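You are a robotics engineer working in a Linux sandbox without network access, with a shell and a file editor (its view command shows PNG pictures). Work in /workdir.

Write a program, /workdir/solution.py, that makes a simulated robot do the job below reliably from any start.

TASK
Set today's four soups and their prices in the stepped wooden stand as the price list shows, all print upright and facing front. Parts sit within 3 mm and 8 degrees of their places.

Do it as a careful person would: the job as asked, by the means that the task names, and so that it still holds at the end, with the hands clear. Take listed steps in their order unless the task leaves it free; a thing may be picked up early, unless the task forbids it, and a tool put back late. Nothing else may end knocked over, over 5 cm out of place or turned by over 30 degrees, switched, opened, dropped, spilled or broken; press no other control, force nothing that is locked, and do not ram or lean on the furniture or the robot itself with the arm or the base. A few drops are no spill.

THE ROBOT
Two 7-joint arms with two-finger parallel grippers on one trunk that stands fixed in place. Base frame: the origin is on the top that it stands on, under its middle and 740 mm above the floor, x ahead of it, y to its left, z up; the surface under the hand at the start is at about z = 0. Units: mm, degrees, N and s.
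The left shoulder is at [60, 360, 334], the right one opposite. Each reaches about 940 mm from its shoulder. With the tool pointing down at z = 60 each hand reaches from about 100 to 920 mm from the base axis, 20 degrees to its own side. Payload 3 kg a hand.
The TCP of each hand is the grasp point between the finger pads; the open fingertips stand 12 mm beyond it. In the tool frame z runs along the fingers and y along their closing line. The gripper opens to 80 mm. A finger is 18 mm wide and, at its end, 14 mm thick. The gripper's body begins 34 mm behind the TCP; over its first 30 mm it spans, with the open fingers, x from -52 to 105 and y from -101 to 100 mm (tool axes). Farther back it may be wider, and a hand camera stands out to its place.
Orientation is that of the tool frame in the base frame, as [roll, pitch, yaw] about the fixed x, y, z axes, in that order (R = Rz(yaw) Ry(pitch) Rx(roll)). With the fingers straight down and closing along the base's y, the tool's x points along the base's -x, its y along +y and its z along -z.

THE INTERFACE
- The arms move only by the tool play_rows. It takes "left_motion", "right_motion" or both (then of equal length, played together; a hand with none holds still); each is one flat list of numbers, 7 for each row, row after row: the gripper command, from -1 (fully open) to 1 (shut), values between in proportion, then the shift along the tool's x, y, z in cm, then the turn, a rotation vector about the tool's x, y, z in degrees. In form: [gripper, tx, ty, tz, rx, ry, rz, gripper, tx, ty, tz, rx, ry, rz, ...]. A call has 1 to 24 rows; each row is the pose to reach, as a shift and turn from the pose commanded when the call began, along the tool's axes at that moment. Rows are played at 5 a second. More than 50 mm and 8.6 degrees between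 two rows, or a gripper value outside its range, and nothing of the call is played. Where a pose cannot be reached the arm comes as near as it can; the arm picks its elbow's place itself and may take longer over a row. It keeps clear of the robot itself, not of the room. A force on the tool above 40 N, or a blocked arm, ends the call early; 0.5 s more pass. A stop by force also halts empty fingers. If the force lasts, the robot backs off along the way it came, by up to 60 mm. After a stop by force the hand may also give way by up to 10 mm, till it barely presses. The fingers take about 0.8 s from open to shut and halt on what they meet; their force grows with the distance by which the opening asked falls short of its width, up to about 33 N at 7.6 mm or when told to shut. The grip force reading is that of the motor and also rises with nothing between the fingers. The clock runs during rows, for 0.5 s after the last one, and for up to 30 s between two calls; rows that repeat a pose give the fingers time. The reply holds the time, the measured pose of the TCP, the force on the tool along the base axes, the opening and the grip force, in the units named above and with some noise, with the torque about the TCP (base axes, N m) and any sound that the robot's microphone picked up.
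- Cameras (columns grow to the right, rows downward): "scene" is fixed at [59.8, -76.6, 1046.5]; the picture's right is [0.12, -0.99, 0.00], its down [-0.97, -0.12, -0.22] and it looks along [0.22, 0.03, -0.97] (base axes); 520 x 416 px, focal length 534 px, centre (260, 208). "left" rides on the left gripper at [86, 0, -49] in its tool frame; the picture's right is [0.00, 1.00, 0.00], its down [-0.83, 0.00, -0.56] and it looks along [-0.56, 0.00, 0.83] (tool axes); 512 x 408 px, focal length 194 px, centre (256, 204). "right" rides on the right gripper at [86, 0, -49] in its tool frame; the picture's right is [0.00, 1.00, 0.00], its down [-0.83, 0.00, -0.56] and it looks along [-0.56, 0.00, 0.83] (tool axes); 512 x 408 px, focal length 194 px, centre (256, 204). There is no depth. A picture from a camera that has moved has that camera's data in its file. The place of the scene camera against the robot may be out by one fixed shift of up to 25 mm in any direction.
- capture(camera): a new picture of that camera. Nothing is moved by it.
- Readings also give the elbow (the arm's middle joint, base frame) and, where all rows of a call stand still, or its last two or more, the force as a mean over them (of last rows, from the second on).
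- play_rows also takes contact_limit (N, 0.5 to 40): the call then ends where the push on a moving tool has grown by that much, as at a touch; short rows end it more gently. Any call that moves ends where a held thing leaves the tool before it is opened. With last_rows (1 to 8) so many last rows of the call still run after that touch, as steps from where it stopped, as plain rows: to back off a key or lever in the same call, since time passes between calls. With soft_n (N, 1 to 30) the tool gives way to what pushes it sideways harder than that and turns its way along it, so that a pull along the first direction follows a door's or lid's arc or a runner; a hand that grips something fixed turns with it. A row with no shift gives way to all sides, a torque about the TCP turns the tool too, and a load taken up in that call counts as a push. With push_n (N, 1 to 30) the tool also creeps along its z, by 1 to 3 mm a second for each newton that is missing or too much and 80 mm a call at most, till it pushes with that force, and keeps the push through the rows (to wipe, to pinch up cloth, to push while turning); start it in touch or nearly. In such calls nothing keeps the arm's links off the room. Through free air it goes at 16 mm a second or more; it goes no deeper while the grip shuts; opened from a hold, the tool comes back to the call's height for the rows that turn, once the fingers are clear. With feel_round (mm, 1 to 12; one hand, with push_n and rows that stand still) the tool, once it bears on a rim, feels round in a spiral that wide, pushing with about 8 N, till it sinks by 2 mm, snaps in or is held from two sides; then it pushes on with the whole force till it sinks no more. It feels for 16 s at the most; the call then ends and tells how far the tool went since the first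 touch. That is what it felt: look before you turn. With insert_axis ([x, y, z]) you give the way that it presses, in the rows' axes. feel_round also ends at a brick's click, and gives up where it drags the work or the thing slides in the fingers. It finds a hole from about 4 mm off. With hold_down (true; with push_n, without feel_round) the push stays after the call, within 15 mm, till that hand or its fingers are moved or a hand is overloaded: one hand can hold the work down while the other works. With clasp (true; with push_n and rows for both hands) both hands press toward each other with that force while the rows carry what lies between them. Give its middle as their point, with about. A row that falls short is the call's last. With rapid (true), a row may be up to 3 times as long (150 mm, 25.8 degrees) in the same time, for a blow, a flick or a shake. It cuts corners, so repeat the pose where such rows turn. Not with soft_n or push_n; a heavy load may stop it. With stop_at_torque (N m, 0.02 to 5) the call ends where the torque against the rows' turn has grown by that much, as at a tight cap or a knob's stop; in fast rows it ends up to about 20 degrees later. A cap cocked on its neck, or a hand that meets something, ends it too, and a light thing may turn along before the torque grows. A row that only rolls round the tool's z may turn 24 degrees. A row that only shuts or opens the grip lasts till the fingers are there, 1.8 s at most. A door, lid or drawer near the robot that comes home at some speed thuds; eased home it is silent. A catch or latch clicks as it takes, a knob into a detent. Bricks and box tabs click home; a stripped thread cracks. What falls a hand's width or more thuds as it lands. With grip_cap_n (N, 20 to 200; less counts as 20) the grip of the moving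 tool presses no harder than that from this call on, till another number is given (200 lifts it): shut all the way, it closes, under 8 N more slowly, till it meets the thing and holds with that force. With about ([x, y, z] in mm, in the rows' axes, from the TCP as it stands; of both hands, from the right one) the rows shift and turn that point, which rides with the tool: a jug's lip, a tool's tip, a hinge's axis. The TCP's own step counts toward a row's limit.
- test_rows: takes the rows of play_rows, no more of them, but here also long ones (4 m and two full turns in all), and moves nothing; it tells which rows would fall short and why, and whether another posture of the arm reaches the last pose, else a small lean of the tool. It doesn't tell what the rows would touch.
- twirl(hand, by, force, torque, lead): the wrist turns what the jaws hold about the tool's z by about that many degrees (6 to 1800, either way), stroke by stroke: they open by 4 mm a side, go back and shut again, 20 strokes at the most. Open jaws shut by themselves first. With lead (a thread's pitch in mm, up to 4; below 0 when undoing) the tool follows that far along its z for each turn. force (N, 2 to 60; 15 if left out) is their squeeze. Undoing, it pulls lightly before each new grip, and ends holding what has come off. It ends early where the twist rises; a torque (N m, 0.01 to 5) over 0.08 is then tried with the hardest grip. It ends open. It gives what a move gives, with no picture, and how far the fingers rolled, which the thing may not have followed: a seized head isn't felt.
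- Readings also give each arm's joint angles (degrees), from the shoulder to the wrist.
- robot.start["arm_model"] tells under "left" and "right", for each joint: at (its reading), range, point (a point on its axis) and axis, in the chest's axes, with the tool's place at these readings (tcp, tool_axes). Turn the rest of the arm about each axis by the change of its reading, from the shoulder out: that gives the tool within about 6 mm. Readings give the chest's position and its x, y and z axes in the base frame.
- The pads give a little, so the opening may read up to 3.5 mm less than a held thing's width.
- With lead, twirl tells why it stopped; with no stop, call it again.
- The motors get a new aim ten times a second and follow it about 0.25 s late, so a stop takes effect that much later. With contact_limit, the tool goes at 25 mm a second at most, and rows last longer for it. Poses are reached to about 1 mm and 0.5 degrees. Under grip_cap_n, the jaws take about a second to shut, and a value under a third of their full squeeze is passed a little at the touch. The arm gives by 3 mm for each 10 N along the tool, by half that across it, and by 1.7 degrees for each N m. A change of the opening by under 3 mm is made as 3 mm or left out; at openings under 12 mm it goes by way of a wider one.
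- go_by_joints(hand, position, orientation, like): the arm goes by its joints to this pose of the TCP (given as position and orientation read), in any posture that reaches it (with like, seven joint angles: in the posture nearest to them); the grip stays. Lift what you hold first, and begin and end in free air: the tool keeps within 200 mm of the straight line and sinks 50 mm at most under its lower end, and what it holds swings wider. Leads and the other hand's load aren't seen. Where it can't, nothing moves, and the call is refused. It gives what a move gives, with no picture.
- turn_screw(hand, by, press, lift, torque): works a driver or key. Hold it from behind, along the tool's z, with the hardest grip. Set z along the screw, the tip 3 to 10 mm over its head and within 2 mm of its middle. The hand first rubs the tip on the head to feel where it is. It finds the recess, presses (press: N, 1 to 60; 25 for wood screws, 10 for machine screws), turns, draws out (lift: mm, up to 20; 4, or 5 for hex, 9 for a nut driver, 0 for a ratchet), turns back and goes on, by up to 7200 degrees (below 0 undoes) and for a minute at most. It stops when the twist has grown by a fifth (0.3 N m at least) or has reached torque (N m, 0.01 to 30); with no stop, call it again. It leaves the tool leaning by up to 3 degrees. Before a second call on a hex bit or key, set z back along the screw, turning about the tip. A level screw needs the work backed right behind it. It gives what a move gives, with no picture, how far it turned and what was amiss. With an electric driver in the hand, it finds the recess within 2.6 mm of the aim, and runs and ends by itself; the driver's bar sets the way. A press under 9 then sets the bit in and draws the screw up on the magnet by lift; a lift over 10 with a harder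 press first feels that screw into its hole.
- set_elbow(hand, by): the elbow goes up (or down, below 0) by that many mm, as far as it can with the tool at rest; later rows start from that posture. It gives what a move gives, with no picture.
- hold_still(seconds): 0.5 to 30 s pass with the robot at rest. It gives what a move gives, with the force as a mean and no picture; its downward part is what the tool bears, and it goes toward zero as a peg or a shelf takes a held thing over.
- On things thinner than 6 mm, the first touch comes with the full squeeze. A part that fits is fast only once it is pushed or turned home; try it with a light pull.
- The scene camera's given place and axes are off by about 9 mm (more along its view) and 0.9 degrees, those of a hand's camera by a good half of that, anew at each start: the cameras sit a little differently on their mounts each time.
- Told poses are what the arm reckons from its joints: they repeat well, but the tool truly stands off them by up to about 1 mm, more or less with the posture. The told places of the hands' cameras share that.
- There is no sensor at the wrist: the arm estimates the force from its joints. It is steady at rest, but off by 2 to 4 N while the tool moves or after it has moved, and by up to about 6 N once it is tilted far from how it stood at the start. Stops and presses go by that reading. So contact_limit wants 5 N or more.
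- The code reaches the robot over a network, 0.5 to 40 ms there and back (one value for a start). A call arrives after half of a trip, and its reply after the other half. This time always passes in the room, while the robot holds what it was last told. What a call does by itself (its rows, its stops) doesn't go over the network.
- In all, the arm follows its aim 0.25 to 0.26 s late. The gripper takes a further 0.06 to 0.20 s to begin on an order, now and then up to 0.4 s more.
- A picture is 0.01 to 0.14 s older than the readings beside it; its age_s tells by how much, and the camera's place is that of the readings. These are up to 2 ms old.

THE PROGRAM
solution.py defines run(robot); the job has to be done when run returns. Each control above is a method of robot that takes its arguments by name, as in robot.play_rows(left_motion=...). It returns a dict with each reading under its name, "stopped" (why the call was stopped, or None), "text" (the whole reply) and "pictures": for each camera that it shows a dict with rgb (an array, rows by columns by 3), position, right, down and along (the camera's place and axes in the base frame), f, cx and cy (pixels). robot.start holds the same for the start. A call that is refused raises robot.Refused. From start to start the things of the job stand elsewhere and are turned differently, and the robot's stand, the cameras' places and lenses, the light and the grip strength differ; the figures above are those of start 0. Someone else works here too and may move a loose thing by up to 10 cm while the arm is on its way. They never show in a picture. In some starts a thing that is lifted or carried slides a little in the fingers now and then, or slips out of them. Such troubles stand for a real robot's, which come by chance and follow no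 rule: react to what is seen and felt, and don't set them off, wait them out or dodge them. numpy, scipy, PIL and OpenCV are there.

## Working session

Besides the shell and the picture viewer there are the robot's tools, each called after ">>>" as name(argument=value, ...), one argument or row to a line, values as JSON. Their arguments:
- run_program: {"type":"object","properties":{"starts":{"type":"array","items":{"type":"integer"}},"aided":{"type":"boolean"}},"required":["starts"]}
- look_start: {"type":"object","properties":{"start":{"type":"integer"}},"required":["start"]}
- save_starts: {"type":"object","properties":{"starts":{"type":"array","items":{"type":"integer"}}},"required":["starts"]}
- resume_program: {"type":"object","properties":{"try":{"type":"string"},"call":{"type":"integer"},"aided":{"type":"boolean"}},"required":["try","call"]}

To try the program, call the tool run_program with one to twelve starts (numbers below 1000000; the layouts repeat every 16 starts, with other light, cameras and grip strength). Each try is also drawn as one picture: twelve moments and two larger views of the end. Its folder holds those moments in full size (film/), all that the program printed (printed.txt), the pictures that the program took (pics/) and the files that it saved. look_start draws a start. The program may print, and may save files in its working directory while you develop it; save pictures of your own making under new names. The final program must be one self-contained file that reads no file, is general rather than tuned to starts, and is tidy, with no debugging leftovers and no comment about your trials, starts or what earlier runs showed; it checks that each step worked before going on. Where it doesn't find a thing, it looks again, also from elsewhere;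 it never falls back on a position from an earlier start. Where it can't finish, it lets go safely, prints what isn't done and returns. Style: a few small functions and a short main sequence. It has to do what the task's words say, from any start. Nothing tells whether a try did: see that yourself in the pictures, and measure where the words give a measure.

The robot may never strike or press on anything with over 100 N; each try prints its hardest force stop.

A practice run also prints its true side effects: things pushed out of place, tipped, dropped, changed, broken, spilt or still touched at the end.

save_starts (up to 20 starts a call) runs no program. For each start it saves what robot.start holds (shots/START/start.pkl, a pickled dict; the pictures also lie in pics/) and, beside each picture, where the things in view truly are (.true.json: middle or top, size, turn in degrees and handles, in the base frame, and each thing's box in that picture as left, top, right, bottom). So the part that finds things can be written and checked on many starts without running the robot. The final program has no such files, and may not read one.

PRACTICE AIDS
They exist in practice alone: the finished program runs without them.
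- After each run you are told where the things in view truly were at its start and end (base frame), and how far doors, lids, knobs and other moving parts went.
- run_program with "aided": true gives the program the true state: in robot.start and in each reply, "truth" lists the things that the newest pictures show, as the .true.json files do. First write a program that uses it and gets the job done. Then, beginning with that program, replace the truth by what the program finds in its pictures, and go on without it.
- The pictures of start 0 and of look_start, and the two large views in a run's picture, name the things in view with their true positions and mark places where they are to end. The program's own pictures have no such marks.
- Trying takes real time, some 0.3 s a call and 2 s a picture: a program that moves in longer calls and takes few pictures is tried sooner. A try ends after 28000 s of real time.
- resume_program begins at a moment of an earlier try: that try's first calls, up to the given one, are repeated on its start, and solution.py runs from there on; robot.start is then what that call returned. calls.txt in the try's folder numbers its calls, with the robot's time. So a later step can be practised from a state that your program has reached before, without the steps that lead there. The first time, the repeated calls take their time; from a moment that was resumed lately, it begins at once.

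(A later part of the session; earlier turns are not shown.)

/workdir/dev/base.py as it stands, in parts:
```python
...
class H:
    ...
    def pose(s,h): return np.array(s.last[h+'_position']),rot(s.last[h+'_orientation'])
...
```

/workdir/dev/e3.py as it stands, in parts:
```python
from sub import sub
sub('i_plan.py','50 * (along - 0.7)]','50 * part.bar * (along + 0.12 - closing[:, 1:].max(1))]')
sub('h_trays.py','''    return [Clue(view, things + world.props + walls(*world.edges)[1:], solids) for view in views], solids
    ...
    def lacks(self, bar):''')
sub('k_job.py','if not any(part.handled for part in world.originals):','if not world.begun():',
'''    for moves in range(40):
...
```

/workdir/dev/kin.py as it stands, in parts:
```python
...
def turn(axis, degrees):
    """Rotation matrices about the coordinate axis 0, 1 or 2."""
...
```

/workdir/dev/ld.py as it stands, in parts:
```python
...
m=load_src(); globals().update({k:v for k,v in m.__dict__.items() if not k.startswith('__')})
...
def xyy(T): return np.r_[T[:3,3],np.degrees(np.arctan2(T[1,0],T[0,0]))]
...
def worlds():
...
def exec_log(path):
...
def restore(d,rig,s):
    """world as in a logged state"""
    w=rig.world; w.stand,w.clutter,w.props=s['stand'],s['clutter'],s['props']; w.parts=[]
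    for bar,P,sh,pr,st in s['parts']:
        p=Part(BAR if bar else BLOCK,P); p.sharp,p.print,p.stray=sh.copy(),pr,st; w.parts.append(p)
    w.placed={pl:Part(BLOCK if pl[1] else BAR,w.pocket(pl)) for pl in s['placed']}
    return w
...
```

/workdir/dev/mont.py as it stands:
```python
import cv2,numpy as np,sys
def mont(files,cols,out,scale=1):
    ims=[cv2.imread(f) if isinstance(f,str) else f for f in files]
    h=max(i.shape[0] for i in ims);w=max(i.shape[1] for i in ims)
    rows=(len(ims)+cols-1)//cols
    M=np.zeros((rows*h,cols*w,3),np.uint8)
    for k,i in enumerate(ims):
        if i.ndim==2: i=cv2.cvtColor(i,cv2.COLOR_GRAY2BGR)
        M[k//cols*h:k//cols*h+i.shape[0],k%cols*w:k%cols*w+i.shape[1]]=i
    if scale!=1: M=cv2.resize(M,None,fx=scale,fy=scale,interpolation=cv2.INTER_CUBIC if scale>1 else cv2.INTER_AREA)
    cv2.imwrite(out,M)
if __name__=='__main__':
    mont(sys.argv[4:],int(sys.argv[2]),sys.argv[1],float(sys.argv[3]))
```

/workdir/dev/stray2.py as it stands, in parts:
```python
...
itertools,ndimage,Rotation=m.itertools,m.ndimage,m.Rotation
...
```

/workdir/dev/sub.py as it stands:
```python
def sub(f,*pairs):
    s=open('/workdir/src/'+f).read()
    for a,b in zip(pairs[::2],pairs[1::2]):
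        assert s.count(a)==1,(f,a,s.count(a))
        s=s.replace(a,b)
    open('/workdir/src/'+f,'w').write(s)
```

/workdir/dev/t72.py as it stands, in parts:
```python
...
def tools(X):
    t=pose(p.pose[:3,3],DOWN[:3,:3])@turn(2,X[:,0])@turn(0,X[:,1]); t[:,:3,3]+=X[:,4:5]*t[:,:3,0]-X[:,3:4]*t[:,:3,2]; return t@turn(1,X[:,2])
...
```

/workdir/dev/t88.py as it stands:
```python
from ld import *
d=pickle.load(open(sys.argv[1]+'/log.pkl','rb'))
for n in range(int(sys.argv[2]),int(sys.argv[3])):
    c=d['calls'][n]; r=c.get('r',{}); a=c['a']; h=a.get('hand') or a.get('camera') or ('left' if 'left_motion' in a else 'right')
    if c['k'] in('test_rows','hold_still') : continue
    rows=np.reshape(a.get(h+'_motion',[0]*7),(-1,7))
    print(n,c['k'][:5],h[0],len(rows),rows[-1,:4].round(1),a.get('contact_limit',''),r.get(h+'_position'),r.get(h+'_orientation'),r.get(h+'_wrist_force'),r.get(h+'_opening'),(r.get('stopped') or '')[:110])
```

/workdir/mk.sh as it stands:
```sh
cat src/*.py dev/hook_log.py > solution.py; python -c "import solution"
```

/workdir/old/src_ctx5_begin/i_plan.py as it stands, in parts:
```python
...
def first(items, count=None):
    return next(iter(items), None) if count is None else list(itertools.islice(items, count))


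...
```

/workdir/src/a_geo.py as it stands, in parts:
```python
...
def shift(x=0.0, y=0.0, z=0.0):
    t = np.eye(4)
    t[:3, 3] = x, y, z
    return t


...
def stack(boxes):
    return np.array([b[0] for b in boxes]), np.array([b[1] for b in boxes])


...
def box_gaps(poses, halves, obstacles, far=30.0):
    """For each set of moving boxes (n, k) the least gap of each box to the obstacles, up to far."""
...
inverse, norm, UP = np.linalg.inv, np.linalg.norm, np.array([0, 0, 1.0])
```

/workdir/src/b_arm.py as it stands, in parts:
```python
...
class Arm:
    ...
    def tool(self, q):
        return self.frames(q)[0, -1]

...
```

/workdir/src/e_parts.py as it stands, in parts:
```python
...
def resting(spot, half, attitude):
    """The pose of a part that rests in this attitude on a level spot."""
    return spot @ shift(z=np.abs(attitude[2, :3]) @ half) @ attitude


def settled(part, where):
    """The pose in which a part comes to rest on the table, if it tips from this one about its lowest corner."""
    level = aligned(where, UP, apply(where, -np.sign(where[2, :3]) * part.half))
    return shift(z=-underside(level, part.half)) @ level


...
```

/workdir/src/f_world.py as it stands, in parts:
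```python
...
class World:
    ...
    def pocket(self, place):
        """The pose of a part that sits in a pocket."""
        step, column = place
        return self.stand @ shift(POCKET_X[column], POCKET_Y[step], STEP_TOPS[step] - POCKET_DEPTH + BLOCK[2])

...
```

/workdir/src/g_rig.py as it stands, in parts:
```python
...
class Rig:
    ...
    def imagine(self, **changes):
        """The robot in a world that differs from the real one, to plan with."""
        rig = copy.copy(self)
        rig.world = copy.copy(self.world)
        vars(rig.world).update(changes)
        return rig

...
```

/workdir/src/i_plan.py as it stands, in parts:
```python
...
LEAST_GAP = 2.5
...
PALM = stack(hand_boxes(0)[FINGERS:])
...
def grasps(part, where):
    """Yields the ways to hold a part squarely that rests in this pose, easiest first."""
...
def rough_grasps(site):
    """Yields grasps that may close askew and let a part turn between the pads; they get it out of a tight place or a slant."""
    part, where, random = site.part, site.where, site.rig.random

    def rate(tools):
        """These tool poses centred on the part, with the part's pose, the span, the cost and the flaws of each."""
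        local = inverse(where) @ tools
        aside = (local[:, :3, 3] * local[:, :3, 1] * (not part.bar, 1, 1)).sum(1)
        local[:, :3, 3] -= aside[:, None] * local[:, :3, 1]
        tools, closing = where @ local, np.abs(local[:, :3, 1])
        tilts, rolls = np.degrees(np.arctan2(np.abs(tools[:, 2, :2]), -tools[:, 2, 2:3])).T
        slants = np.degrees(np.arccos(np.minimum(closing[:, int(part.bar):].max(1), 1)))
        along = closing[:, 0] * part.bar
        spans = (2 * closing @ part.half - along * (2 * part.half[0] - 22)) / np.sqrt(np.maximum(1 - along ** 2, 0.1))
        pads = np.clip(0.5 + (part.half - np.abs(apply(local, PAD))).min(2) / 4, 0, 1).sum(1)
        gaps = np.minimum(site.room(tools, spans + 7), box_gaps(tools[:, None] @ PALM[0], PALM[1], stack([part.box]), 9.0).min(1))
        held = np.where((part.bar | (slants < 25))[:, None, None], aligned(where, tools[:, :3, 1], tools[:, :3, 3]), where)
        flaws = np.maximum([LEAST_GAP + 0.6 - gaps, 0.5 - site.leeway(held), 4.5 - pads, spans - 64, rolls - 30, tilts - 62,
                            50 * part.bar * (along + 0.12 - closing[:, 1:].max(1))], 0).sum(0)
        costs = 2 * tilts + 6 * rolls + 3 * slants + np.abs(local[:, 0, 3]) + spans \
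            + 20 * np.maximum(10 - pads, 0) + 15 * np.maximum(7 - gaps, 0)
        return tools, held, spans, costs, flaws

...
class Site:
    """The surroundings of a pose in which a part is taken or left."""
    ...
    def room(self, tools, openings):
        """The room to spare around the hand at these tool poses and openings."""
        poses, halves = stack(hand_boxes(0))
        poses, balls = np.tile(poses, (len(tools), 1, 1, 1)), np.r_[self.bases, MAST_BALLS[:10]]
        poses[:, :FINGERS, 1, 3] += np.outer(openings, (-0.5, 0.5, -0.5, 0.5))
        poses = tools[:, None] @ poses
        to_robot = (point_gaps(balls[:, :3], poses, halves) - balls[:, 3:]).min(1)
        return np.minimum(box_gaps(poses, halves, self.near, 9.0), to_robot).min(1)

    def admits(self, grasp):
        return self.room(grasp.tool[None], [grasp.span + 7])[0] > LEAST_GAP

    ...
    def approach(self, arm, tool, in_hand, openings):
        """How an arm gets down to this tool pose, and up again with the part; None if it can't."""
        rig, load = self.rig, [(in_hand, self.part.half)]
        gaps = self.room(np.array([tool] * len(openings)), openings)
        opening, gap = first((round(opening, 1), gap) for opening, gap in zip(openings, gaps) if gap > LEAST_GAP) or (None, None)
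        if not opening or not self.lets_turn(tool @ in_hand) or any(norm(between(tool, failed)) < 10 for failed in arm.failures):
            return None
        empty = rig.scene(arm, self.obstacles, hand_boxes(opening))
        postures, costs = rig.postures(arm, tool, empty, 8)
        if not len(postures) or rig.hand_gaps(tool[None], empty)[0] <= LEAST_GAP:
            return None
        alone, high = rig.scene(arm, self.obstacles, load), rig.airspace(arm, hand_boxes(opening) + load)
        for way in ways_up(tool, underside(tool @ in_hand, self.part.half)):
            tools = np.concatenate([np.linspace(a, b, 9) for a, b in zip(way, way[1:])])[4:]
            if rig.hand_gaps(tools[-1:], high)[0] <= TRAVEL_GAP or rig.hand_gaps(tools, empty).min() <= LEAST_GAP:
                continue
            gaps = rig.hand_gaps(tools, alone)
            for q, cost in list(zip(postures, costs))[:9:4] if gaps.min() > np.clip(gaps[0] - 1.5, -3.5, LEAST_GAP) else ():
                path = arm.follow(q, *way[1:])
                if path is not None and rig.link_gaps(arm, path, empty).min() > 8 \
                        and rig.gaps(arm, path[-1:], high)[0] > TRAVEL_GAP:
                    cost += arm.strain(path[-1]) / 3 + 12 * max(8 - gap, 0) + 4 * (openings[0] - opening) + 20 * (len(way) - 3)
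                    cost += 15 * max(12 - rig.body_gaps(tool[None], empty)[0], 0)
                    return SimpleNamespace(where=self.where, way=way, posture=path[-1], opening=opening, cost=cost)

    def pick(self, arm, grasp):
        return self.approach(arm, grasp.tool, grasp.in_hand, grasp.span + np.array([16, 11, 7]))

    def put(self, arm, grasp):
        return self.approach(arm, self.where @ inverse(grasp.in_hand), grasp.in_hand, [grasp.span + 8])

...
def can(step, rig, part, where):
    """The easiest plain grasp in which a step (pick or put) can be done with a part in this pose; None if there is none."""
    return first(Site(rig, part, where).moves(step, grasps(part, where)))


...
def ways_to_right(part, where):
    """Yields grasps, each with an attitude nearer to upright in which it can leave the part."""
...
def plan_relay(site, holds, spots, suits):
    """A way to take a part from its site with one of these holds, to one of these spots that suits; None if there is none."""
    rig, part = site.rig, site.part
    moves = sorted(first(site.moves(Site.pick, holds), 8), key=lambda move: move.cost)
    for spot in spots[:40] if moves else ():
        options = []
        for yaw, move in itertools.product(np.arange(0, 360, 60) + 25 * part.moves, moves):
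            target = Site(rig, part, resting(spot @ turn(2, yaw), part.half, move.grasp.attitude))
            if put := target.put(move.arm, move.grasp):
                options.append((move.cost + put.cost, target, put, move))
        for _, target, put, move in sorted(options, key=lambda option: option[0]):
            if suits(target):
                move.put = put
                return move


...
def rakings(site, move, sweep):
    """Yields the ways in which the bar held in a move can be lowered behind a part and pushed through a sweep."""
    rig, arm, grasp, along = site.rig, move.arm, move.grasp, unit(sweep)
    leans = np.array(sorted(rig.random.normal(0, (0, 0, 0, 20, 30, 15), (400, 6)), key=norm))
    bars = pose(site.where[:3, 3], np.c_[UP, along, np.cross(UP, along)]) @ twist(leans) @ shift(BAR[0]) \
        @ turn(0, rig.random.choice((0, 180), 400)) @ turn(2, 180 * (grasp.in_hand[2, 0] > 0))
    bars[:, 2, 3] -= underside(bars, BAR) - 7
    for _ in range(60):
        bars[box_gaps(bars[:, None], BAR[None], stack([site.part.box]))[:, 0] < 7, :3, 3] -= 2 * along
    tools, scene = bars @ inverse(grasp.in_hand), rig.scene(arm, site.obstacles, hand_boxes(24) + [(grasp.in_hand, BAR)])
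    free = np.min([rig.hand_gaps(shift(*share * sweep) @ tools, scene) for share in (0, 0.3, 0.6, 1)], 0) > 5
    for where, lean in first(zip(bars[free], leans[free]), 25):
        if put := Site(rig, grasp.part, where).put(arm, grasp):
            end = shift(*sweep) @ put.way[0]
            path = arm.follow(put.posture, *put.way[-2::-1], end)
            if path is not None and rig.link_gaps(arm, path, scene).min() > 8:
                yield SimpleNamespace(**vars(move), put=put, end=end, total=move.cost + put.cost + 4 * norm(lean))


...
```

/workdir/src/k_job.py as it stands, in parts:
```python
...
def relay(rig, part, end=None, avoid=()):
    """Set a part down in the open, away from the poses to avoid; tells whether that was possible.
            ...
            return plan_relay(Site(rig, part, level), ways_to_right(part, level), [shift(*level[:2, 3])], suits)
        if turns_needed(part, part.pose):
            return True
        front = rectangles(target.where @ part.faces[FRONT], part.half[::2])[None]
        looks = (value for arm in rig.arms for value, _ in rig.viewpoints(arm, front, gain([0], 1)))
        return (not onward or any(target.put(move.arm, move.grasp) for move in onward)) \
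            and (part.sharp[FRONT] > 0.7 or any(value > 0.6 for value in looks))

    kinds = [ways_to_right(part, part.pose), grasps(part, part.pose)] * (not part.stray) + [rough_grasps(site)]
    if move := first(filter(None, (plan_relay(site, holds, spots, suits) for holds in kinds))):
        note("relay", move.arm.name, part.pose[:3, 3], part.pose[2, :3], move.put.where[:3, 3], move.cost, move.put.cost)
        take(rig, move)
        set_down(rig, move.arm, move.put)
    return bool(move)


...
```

```bash
cd /workdir/dev; cp -r ../src ../old/src_ctx11; cat > e1.py <<'E'
from sub import sub
sub('i_plan.py','''        """The room to spare around the hand at these tool poses and openings."""''','''        """The room to spare around the hand at these tool poses and openings: towards things, and towards the robot."""''',
'''        return np.minimum(box_gaps(poses, halves, self.near, 9.0), to_robot).min(1)''','''        return np.min([box_gaps(poses, halves, self.near, 9.0), to_robot], 2)''',
'''        return self.room(grasp.tool[None], [grasp.span + 7])[0] > LEAST_GAP''','''        return self.room(grasp.tool[None], [grasp.span + 7]).min() > LEAST_GAP''',
'''        gaps = self.room(np.array([tool] * len(openings)), openings)''','''        gaps = self.room(np.array([tool] * len(openings)), openings).min(0)''',
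'''    part, where, random = site.part, site.where, site.rig.random
''','''    part, where, random = site.part, site.where, site.rig.random
    failures = sum(norm(failed[:3, 3] - where[:3, 3]) < 70 for arm in site.rig.arms for failed in arm.failures)
''',
'''        gaps = np.minimum(site.room(tools, spans + 7), box_gaps(tools[:, None] @ PALM[0], PALM[1], stack([part.box]), 9.0).min(1))
''','''        to_things, to_robot = site.room(tools, spans + 7)
        gaps = np.min([to_things, to_robot, box_gaps(tools[:, None] @ PALM[0], PALM[1], stack([part.box]), 9.0).min(1)], 0)
''',
'''            + 20 * np.maximum(10 - pads, 0) + 15 * np.maximum(7 - gaps, 0)''','''            + 20 * np.maximum(10 - pads, 0) + 15 * np.maximum(7 - gaps, 0) + 10 * failures * np.maximum(16 - to_robot, 0)''',
'''rig.random.normal(0, (0, 0, 0, 20, 30, 15), (400, 6)), key=norm))''','''rig.random.uniform(-1, 1, (400, 6)) * (0, 0, 0, 22, 50, 25), key=norm))''')
sub('k_job.py','''    kinds = [ways_to_right(part, part.pose), grasps(part, part.pose)] * (not part.stray) + [rough_grasps(site)]
    if move := first(filter(None, (plan_relay(site, holds, spots, suits) for holds in kinds))):
''','''    def is_open(target):
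        return can(Site.pick, rig, part, settled(part, target.where))

    def plans(demand):
        for holds in [ways_to_right(part, part.pose), grasps(part, part.pose)] * (not part.stray) + [rough_grasps(site)]:
            yield plan_relay(site, holds, spots, demand)

    if move := first(filter(None, plans(suits))) or (end is not None and not part.moves and first(filter(None, plans(is_open)))):
''')
E
python e1.py; cat > t133.py <<'E'
from ld import *
d,rig,w,view=exec_log('/workdir/dev/s137')
S=[s for s in d['states'] if s['kind']=='survey']
w=restore(d,rig,S[int(sys.argv[1])]); p=[p for p in w.parts if norm(p.pose[:2,3]-(154,282))<10][0]; print(xyy(p.pose),xyy(w.stand),p.sharp)
place=(2,4)
def tk(rig,mv):
    print('  take',mv.arm.name,round(mv.cost),mv.grasp.tool[:3,2].round(2),mv.grasp.tool[:3,0].round(2),mv.pick.posture.round(),len(mv.pick.way),xyy(mv.put.where),'gap',Site(rig,p,p.pose).room(mv.grasp.tool[None],[mv.pick.opening]).ravel().round(1),round(mv.grasp.span),mv.grasp.in_hand[:3,3].round())
    mv.arm.failures.append(mv.pick.way[0])
m.take=tk; m.set_down=lambda *a:None
for seed in range(8):
    t0=time.time()
    print(seed,relay(rig,p,w.pocket(place)),round(time.time()-t0),flush=True)
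E
timeout 560 python t133.py 6 | cut -c1-230 & timeout 560 python t133.py 0 > o2.txt; wait; cut -c1-230 o2.txt
```

```text
[153.95 282.4   18.    87.5 ] [362.14 206.98  -0.    90.15] [1.08 1.08 0.   0.99]
  take left 488 [ 0.02  0.81 -0.59] [0.04 0.58 0.81] [ 63.  -8.  11. 164. -14.  77. -10.] 4 [425.   478.    18.   -92.28] gap [6.7 4.6] 17 [ 3. -0. 18.]
0 True 12
  take left 720 [ 0.03  0.82 -0.57] [0.03 0.57 0.82] [ 61. -11.  13. 164. -14.  80. -11.] 4 [ 425.    478.     18.   -152.42] gap [6.6 3.3] 16 [-10.  -0.  19.]
1 True 6
2 False 8
3 False 8
4 False 8
5 False 8
6 False 8
7 False 7
[154.78 282.23  18.    87.34] [362.3  206.77  -0.    90.03] [1.08 1.08 0.   0.99]
  take right 631 [-0.14  0.38 -0.91] [ 0.62 -0.68 -0.38] [ 44.  28.  32. 121.   2.  16. -62.] 4 [ 180.    -82.     18.   -152.66] gap [4. 4.] 33 [-4.  0. 23.]
0 True 3
  take right 677 [ 0.01  0.55 -0.84] [ 0.07 -0.84 -0.54] [ 59.  20.  21. 140.  -0. -11. -17.] 4 [180.  -82.   18.  153.3] gap [3.2 3.3] 20 [-7.  1. 19.]
1 True 4
  take right 929 [-0.08  0.34 -0.94] [ 0.66 -0.69 -0.31] [ 54.  26.  22. 120.   3.  18. -63.] 4 [ 180.    -47.     18.   -152.66] gap [3.7 3.3] 34 [-12.   0.  15.]
2 True 5
  take right 1109 [-0.06  0.42 -0.9 ] [ 0.75 -0.58 -0.32] [ 52.  25.  24. 124.   4.  10. -70.] 4 [180.   -47.    18.   147.34] gap [4.1 3.2] 37 [-5. -0. 24.]
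3 True 4
4 False 7
5 False 7
6 False 7
7 False 7
```

```bash
cd /workdir/dev; cat > e1.py <<'E'
from sub import sub
sub('i_plan.py','''    for spot in spots[:40] if moves else ():
        options = []
        for yaw, move in itertools.product(np.arange(0, 360, 60) + 25 * part.moves, moves):
            target = Site(rig, part, resting(spot @ turn(2, yaw), part.half, move.grasp.attitude))
''','''    for rank in np.unique(np.geomspace(1, len(spots), 60).astype(int)) if moves and spots else ():
        options = []
        for yaw, move in itertools.product(np.arange(0, 360, 60) + 25 * part.moves, moves):
            target = Site(rig, part, resting(spots[rank - 1] @ turn(2, yaw), part.half, move.grasp.attitude))
''')
sub('k_job.py','''    def is_open(target):
        return can(Site.pick, rig, part, settled(part, target.where))

    def plans(demand):
        for holds in [ways_to_right(part, part.pose), grasps(part, part.pose)] * (not part.stray) + [rough_grasps(site)]:
            yield plan_relay(site, holds, spots, demand)

    if move := first(filter(None, plans(suits))) or (end is not None and not part.moves and first(filter(None, plans(is_open)))):
''','''    kinds = [ways_to_right(part, part.pose), grasps(part, part.pose)] * (not part.stray) + [rough_grasps(site)]
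    if move := first(filter(None, (plan_relay(site, holds, spots, suits) for holds in kinds))):
''')
E
python e1.py; timeout 560 python t133.py 6 | cut -c1-230 & timeout 560 python t133.py 0 > o2.txt; wait; cut -c1-230 o2.txt
```

```text
[153.95 282.4   18.    87.5 ] [362.14 206.98  -0.    90.15] [1.08 1.08 0.   0.99]
  take left 510 [ 0.03  0.84 -0.55] [0.02 0.55 0.84] [ 66.  -8.   8. 163. -15.  81.  -8.] 4 [ 355.   -257.     18.   -152.11] gap [7.4 3.1] 16 [-5. -0. 21.]
0 True 8
  take right 536 [-0.16  0.54 -0.83] [ 0.65 -0.57 -0.5 ] [ 34.  33.  42. 126.   1.   2. -69.] 4 [ 285.  -152.    18.   147.5] gap [7.  8.5] 36 [ 1. -0. 17.]
1 True 4
  take right 572 [-0.2   0.6  -0.78] [ 0.57 -0.57 -0.59] [ 27.  36.  49. 127.   0.  -2. -67.] 4 [ 285.  -152.    18.   147.5] gap [ 6.  13.9] 35 [ 8. -0. 23.]
2 True 7
  take right 813 [-0.13  0.43 -0.89] [ 0.65 -0.64 -0.4 ] [ 42.  28.  33. 123.   2.  11. -65.] 4 [180.  128.   18.  -32.5] gap [4.1 8.7] 35 [-8. -0. 20.]
3 True 5
  take right 892 [-0.28  0.57 -0.77] [ 0.64 -0.49 -0.59] [ 24.  40.  53. 124.   4.   4. -79.] 4 [ 285.  -152.    18.   147.5] gap [3.2 9.7] 36 [13.  0. 16.]
4 True 5
  take right 1242 [-0.38  0.43 -0.82] [-0.92 -0.1   0.38] [ 21.  40.  54. 120.   3.  19.  59.] 4 [180.  128.   18.  -32.5] gap [2.5 4.7] 38 [-2.  0. 17.]
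5 True 7
  take right 1149 [-0.22  0.45 -0.87] [ 0.62 -0.62 -0.47] [ 33.  32.  43. 121.   2.  13. -67.] 4 [180.  128.   18.  -32.5] gap [5.2 6.5] 33 [ 5.  0. 24.]
6 True 6
  take right 1559 [-0.43  0.47 -0.77] [-0.89 -0.06  0.46] [ 16.  43.  59. 122.   4.  17.  61.] 4 [180.  128.   18.  -32.5] gap [7.4 3.2] 39 [-11.   0.  21.]
7 True 6
[154.78 282.23  18.    87.34] [362.3  206.77  -0.    90.03] [1.08 1.08 0.   0.99]
  take right 631 [-0.14  0.38 -0.91] [ 0.62 -0.68 -0.38] [ 44.  28.  32. 121.   2.  16. -62.] 4 [ 180.    -82.     18.   -152.66] gap [4. 4.] 33 [-4.  0. 23.]
0 True 3
  take right 677 [ 0.01  0.55 -0.84] [ 0.07 -0.84 -0.54] [ 59.  20.  21. 140.  -0. -11. -17.] 4 [180.  -82.   18.  153.3] gap [3.2 3.3] 20 [-7.  1. 19.]
1 True 4
  take right 929 [-0.08  0.34 -0.94] [ 0.66 -0.69 -0.31] [ 54.  26.  22. 120.   3.  18. -63.] 4 [ 180.    -47.     18.   -152.66] gap [3.7 3.3] 34 [-12.   0.  15.]
2 True 5
  take right 1109 [-0.06  0.42 -0.9 ] [ 0.75 -0.58 -0.32] [ 52.  25.  24. 124.   4.  10. -70.] 4 [180.   -47.    18.   147.34] gap [4.1 3.2] 37 [-5. -0. 24.]
3 True 4
4 False 4
5 False 3
6 False 3
7 False 4
```

```bash
cd /workdir/dev; (timeout 560 python t127.py 1 7 9 8 | cut -c1-420 > o1.txt) & timeout 560 python t127.py 1 13 11 3 | cut -c1-420 > o2.txt; wait; cat o1.txt o2.txt
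```

```text
7 1 True 66s 17 moves 37 drops 8 | l259B SWEEP !a part has been swept >[459 545]z l329>[ 424 -273]z l263>04 r45>03 l43>02 r181B>00 l119>14 l90>13 l216>12 l35B DROP[484 592]y l175B DROP[497 606]y l212B>[462 547]x l132B>[461 547]z l35B>10 r35 DROP[ 442 -374]x r224>[ 493 -243]z r39 DROP[ 476 -246]y r111>[ 496 -345]y l267>[ 492 -271]z r58>11 r143>24 r54>23 l410B>20 l140>[ 286 -309]z l130 DROP[ 313 -321]y l253>[ 289 -343]
9 1 True 79s 18 moves 40 drops 8 | r540>[180 -83]z r293B>[ 425 -311]z r54>[ 495 -222]z l40>04 l41>03 r51>02 l7B>[529 599]z l35B>00 r52>14 r212>13 l85 DROP[ 243 -218]x r207>[ 457 -184]z r50>12 r120>[180 -82]z l65>11 r53B>10 l122>[180 -82]z r130 DROP[151 -72]z- l70 DROP[ 144 -124]z- l76 DROP[155 -88]z- l90>[185 -76]x l268 DROP[171 -58]y l203>[183 -49]z r87>24 l153 DROP[  47 -118]z- l393>[219 -87]y l244 DROP[142 -80]z l
8 1 True 120s 18 moves 47 drops 9 | l118>[ 286 -372]z l132>02 r161 DROP[ 424 -207]x r134>[ 497 -372]x r75>[ 495 -407]x r178>[ 492 -446]z r82 DROP[ 390 -281]y r258>[ 283 -410]z r117>[ 285 -372]z l135>03 l261 DROP[163 -74]z l106>[180 -21]z l73>04 l64B DROP[494 382]y l200B>[495 448]x l175B>[529 450]z l64B>00 r45>12 l54 DROP[ 432 -380]x r105>[ 495 -337]x l234>[ 491 -370]z r30>11 l139>13 r49>14 r173B>10 l47>22 l257>23 l71
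13 1 True 169s 18 moves 45 drops 11 | l357>[180 -82]z l234B SWEEP !a part has been swept >[390 599]z r74>04 l95 DROP[ 224 -159]y l123>[ 180 -153]y r224 DROP[ 147 -129]y l159 DROP[ 159 -119]z l105>03 l79>02 l35B DROP[412 635]y l187B>[390 563]x l222B>[390 599]z l35B DROP[367 599]y l167B DROP[419 600]y l216B>[390 599]x l207B>[355 599]z l91B>00 r65>14 r56>[ 460 -152]z r67>13 l171>12 r52>11 l294B>10 r120 DROP[ 343 -115]x 
11 1 True 73s 18 moves 49 drops 12 | r283B SWEEP !a part has been swept >[390 383]z l9B>[496 312]z l36B>00 r9>[ 424 -156]z r35>02 l101>03 l60 DROP[ 249 -216]y l194 DROP[ 264 -180]y l125>[ 424 -191]y l191>[ 424 -162]z r35 DROP[ 434 -112]z- r204 DROP[454 -99]z r96 DROP[ 465 -110]z r124>04 l67B>10 r278>[ 356 -333]z l53>11 l48>12 l50 DROP[ 329 -204]y r211>[ 357 -195]z l48 DROP[ 352 -225]y l192>[ 359 -226]z l49>13 r76>[ 3
3 1 True 175s 18 moves 37 drops 7 | l130>[530 534]z r324B DROP[200 255]y r230B>[ 426 -360]x l207B DROP[376 539]y l179B>[390 583]x l136B>[355 584]z l221B>00 l57 DROP[ 332 -184]z l84 DROP[294 -62]y l232 DROP[287 -69]x r66>[179  78]x r236>[178  82]z r53 DROP[167  81]y r150>[215 147]y r347>[179 117]z r50>04 r48>03 l76>02 l125B>10 l47>14 r260>[180 114]z r49>13 l38>12 l191>11 l293B>20 l92>24 l104>23 l109>22 l176B>[ 426 -36
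```

```bash
cd /workdir; sh mk.sh; cd dev; cat > t135.py <<'E'
from ld import *
rig,get=worlds()
def tk(rig,mv):
    print('  take',mv.arm.name,round(mv.cost),mv.grasp.tool[:3,2].round(2),xyy(mv.put.where),round(mv.grasp.span),mv.grasp.in_hand[:3,3].round())
m.take=tk; m.set_down=lambda *a:None
for s in map(int,sys.argv[1:]):
    w=get(s); w.parts=[p for p in w.parts if p.pose[0,3]<640]
    w.clutter=[(shift(*c[0][:2,3],26),np.r_[c[1][:2],26]) for c in w.clutter if c[0][0,3]>540]
    for p in w.parts:
        if not can(Site.pick,rig.imagine(parts=[],placed={}),p,p.pose):
            print(s,p.bar,xyy(p.pose))
            for seed in range(3):
                t0=time.time(); print(seed,relay(rig,p,w.pocket((2,0 if p.bar else 3))),round(time.time()-t0),flush=True)
E
(timeout 300 python t135.py 11 7 0 1 2 3 4 5 > o1.txt) & timeout 300 python t135.py 13 8 6 10 12 14 15 > o2.txt; wait; cat o1.txt o2.txt | cut -c1-200
```

```text
11 True [106.57 233.42  18.    20.04]
  take right 494 [-0.68 -0.07 -0.73] [390.   383.5   18.   -53.75] 21 [33.  0. 57.]
0 True 3
  take right 526 [-0.62 -0.07 -0.78] [390.   383.5   18.   -53.44] 21 [42.  0. 52.]
1 True 4
2 False 3
7 True [186.97 303.94  18.    80.53]
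0 False 3
1 False 3
2 False 3
7 False [ 97.2  -16.61  18.   121.76]
  take left 330 [-0.51  0.2  -0.84] [ 425.   -274.     18.   -118.24] 27 [-3.  0. 16.]
0 True 6
  take left 331 [-0.51  0.21 -0.84] [ 425.   -274.     18.   -118.24] 27 [-2.  0. 16.]
1 True 5
  take left 333 [-0.52  0.22 -0.83] [ 425.   -274.     18.   -118.24] 27 [-0.  0. 18.]
2 True 6
0 False [  87.74 -214.18   18.   -108.75]
  take left 279 [-0.33 -0.25 -0.91] [ 285.   -229.     18.   -168.75] 27 [ 6. -0. 14.]
0 True 6
  take left 293 [-0.32 -0.25 -0.91] [ 285.   -229.     18.   -168.75] 27 [ 7.  0. 14.]
1 True 6
  take left 289 [-0.33 -0.26 -0.91] [ 285.   -229.     18.   -168.75] 26 [ 6. -0. 10.]
2 True 5
0 False [ 112.37 -454.09   18.     63.06]
  take right 543 [-0.11  0.86 -0.5 ] [ 460.   -439.     18.     63.06] 27 [-2.  0. 23.]
0 True 7
  take right 482 [-0.55  0.68 -0.48] [ 460.   -439.     18.    -20.24] 29 [-9.  5. 17.]
1 True 7
  take right 553 [-0.57  0.65 -0.5 ] [ 460.  -439.    18.   -15.5] 31 [-6.  6. 17.]
2 True 7
3 True [ 175.28  294.59   18.   -107.7 ]
  take right 423 [ 0.09  0.58 -0.81] [180.   128.5   18.   -38.58] 20 [33. -0. 43.]
0 True 2
  take left 350 [ 0.11  0.79 -0.6 ] [425.   583.5   18.   -37.79] 20 [18. -0. 37.]
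1 True 2
  take right 379 [ 0.11  0.55 -0.83] [180.   128.5   18.   -40.44] 19 [41.  0. 44.]
2 True 2
3 False [503.28 155.92  18.   -36.34]
  take left 131 [-0.2   0.05 -0.98] [530.   533.    18.   -15.35] 24 [-6.  1. 15.]
0 True 2
  take left 134 [-0.19  0.05 -0.98] [530.   533.    18.   -15.37] 24 [-5.  1. 15.]
1 True 2
  take left 131 [-0.19  0.05 -0.98] [530.   533.    18.   -14.95] 24 [-5.  1. 15.]
2 True 2
4 False [ 131.44 -457.95   18.   -171.3 ]
0 False 4
  take right 642 [-0.7   0.5  -0.51] [ 390.  -472.    18.  -111.3] 31 [-14.   0.  15.]
1 True 5
  take right 666 [-0.61  0.59 -0.53] [ 390.  -332.    18.   -51.3] 29 [-19.   0.  12.]
2 True 4
13 False [ 143.23  260.36   18.   -157.56]
0 False 3
1 False 3
2 False 3
13 False [  -2.09 -112.94   18.    170.39]
  take right 340 [ 0.22  0.04 -0.97] [180.   -82.    18.   116.42] 33 [-1. -2. 10.]
0 True 17
  take left 405 [-0.25  0.17 -0.95] [180.   -82.    18.    50.39] 38 [-2. -0. 14.]
1 True 15
  take left 386 [-0.22  0.16 -0.96] [180.   -82.    18.   -65.37] 33 [2. 2. 8.]
2 True 16
6 False [ 438.61  -24.07   18.   -146.42]
  take right 110 [ 0.11  0.12 -0.99] [ 460.   -191.     18.     46.99] 21 [ 3. -1. 16.]
0 True 3
  take right 110 [ 0.12  0.13 -0.98] [ 460.   -191.     18.     46.97] 21 [ 2. -1. 16.]
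1 True 3
  take right 109 [ 0.01  0.03 -1.  ] [ 460. -191.   18.  111.] 23 [-4.  1. 16.]
2 True 3
10 False [ 238.17    1.28   18.   -135.76]
  take right 176 [ 0.19  0.08 -0.98] [ 180.    -22.     18.   -156.16] 23 [-4. -3. 13.]
0 True 3
  take left 176 [ 0.21  0.09 -0.97] [180.   -22.    18.   -35.86] 23 [ 3.  2. 15.]
1 True 3
  take left 172 [ 0.2   0.08 -0.98] [180.   -22.    18.   -37.23] 24 [ 1.  2. 15.]
2 True 3
14 False [ 460.29 -176.87   18.     25.22]
  take right 92 [-0.21 -0.06 -0.97] [ 495.   -402.     18.     17.07] 19 [ 2.  1. 15.]
0 True 3
  take right 92 [-0.23 -0.07 -0.97] [ 495.   -402.     18.     17.24] 19 [ 2.  1. 16.]
1 True 3
  take right 94 [-0.21 -0.07 -0.98] [ 495. -402.   18.   17.] 19 [ 2.  1. 15.]
2 True 3
14 False [ 129.74 -452.73   18.   -106.58]
  take right 414 [-0.56  0.66 -0.49] [ 495.   -472.     18.   -166.58] 29 [-10.  -0.   9.]
0 True 3
  take right 378 [-0.59  0.64 -0.49] [ 495.   -472.     18.   -166.58] 29 [-11.   0.  10.]
1 True 2
  take right 418 [-0.72  0.48 -0.5 ] [ 495.   -472.     18.    176.33] 28 [-7.  2. 12.]
2 True 3
15 True [ 121.43  223.99   18.   -136.23]
  take right 270 [ 0.21  0.3  -0.93] [180.   -85.5   18.    54.77] 20 [33. -0. 23.]
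0 True 5
  take right 280 [ 0.27  0.28 -0.92] [180.   -85.5   18.    45.22] 17 [41. -0. 35.]
1 True 5
  take right 272 [ 0.24  0.27 -0.93] [180.   -85.5   18.    49.09] 18 [41.  0. 26.]
2 True 4
15 True [477.66 262.91  18.   -92.86]
  take left 263 [ 0.09 -0.06 -0.99] [495.   579.5   18.    29.59] 20 [52. -2. 21.]
0 True 3
  take left 254 [ 0.11 -0.11 -0.99] [495.   579.5   18.    25.43] 21 [50. -2. 24.]
1 True 3
  take left 234 [ 0.15 -0.19 -0.97] [495.  579.5  18.   28.8] 22 [50. -2. 25.]
2 True 3
```

```bash
cd /workdir/dev; cat > e1.py <<'E'
from sub import sub
sub('k_job.py','''    kinds = [ways_to_right(part, part.pose), grasps(part, part.pose)] * (not part.stray) + [rough_grasps(site)]
''','''    kinds = [ways_to_right(part, part.pose), grasps(part, part.pose)] * (not part.stray)
    kinds += [rough_grasps(site) for _ in range(4)]  # these are found by chance
''')
E
python e1.py; cd ..; sh mk.sh; cd dev; timeout 300 python endcheck.py o.png ../runs/034_start14{3,5,7,8,9} ../runs/034_start15{1,2} | tail -8
```

```text
(no output)
```

View /workdir/dev/o.png

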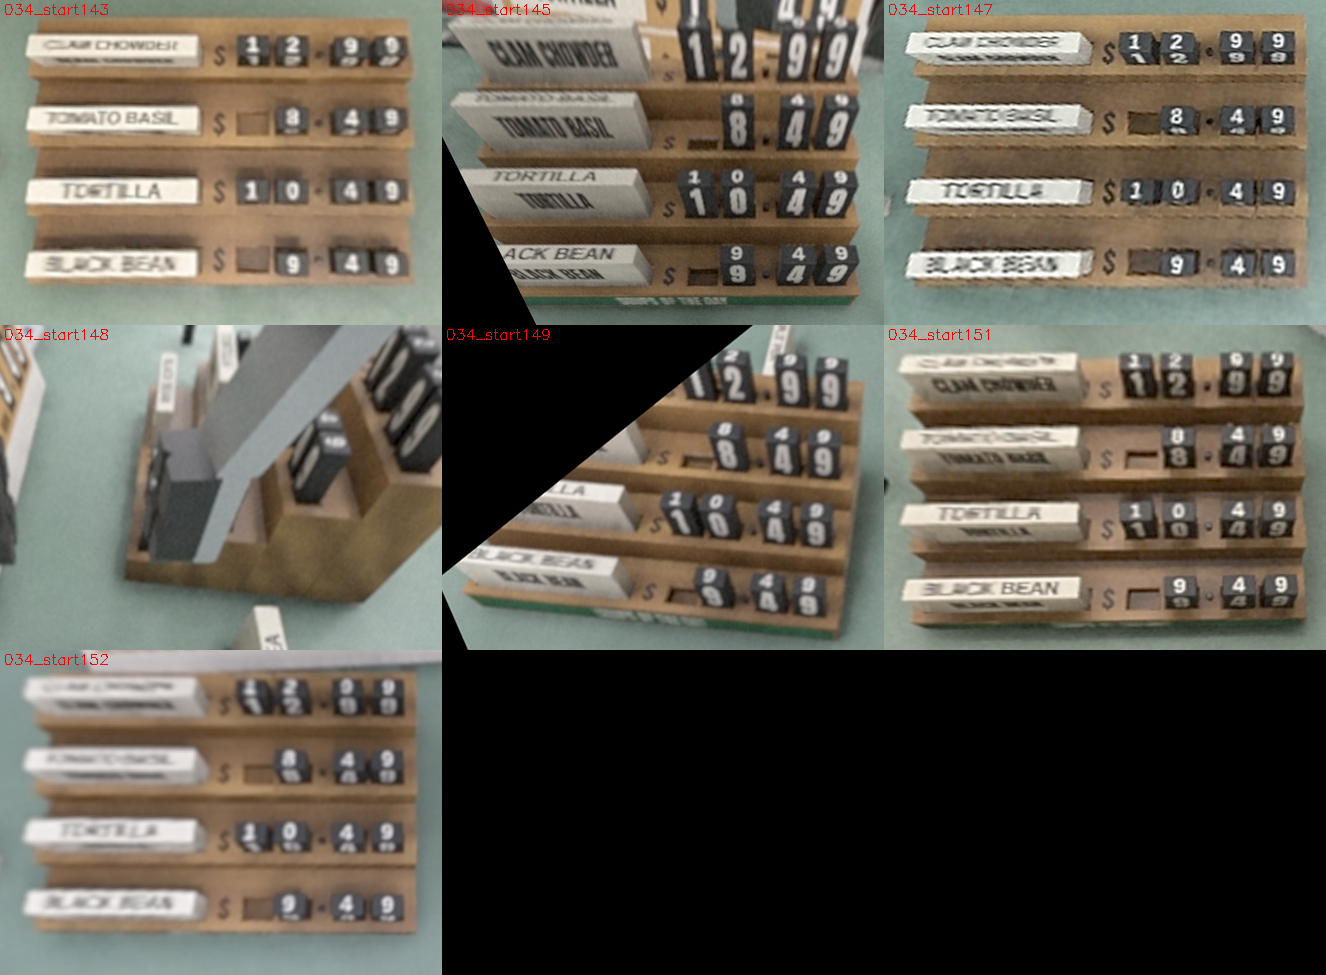

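```bash
cd /workdir; grep -v inspect runs/034_start149/notes.txt | grep -B7 -A8 "met something" | cut -c1-200; grep -v inspect runs/034_start151/notes.txt | grep -B6 -A2 "did not stay" | cut -c1-200; cd dev; for n in 302 876 1162; do python t88.py s137 $((n-1)) $((n+1)) | cut -c1-250; done
```

```text
 567  52 c312 take 0.66 [0.3, -0.1, 6.6] [-22.0, -21.0, 21.0, 168.0, 12.0, 44.0, -6.0]
 577  52 c319 gripped 24 24.0 24.0 [-0.4, -0.3, -0.1, -0.3, -0.1, 0.0]
 590  52 c327 set [-0.1, -0.7, 0.2]
 596  53 c333 stands [1.8, -0.2, -0.0, -0.0, -0.0, -6.6]
 600  54 c336 == (0, 4) right [256.3, -515.5] 264.93 0.5199999809265137
 606  55 c340 take 0.73 [-1.3, 0.3, -3.2] [19.0, -27.0, -47.0, 168.0, -57.0, 54.0, -34.0]
 610  55 c344 STOP play_rows stopped in row 5 (right hand): the arm was blocked (arm near the robot's body); the commanded pose i [232.5, 358.2, 973.7] [261.2, -515.8, 56.3]
 614  55 c344 !!Misfit the hand met something on its way down [261, -516, 56] persevere/work/fill_next/deliver/take/lower
 741  69 c410 !!NoWay no free way for the left arm look_around/look_around/survey/read_parts/look/travel
 741  69 c410 !!NoWay no free way for the left arm look_around/look_around/survey/read_parts/look/travel
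 741  69 c410 survey parts 18 placed 3 matched 15 of 15 clutter 37 unread 1 lying cpu 199
 741  69 c410 == (0, 4) right [254.7, -517.0] 339.11 0.5199999809265137
 776  70 c415 take 0.82 [-0.1, -0.4, -7.1] [-51.0, -23.0, 11.0, 171.0, 43.0, 44.0, 48.0]
 787  70 c422 gripped 15 16.0 16.0 [0.3, -0.2, -0.1, 0.1, 0.1, -0.1]
 802  71 c431 aim 0.78 [1.1, 0.2, -0.2]
 810  72 c439 aim 0.51 [0.5, -0.3, -0.0]
 367  39 c197 survey parts 21 placed 0 matched 18 of 18 clutter 35 unread 0 lying cpu 92
 367  39 c197 relay left [96.9, -15.4, 18.0] [0.0, 0.0, 1.0] [425.0, -270.0, 18.0] 339.01 28.74
 401  40 c201 take 0.7 [-1.0, 0.8, 6.7] [-2.0, 13.0, 69.0, 142.0, 12.0, 58.0, -143.0]
 412  40 c208 gripped 15 16.0 27.01 [-0.0, 0.4, -0.5, 0.2, 0.3, 0.1]
 427  40 c216 set [0.2, 0.7, 0.9]
 434  41 c222 stands [-1.4, 2.6, 0.0, -0.0, 0.0, 6.0]
 434  41 c222 !!Trouble a part did not stay where it was set down [381, -279, 200] run/persevere/work/fill_next/relay/set_down
 542  51 c274 survey parts 21 placed 0 matched 18 of 18 clutter 39 unread 0 lying cpu 141
 542  51 c274 rake left [186.7, 304.0, 18.0] [23.0, 138.1, 0.0] [-0.0, 0.1, -1.0] 289.22 18.5
301 play_ l 1 [ 1.   0.  -0.  -2.7] 20.0 [431.4, -38.0, 54.7] [179.7, -0.3, 135.2] [0.8, 2.7, -0.7] 0.0 stopped in row 1 (left hand): the held thing left the tool; the commanded pose is now the measured one
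302 play_ l 2 [0.2 0.  0.  0. ]  [431.4, -38.1, 54.7] [179.7, -0.3, 135.2] [0.8, 2.7, -0.8] 32.0 
875 play_ r 1 [ 1.   0.   0.  -2.7] 20.0 [389.3, -82.6, 55.1] [-179.9, -0.1, 1.6] [-0.4, -0.6, 1.4] 0.0 stopped in row 1 (right hand): the held thing left the tool; the commanded pose is now the measured one
876 play_ r 2 [0.2 0.  0.  0. ]  [389.4, -82.6, 54.7] [-179.9, -0.1, 1.6] [-0.2, -0.9, 1.3] 32.0 
1161 play_ r 1 [ 1.   1.5  0.  -2.2] 20.0 [202.6, -50.3, 61.6] [179.9, -35.0, -111.1] [-0.1, 2.3, 0.0] 0.0 stopped in row 1 (right hand): the held thing left the tool; the commanded pose is now the measured one
1162 play_ r 2 [0.2 0.  0.  0. ]  [202.5, -50.2, 61.6] [179.9, -35.0, -111.0] [-0.2, 2.4, 0.0] 32.0 
```

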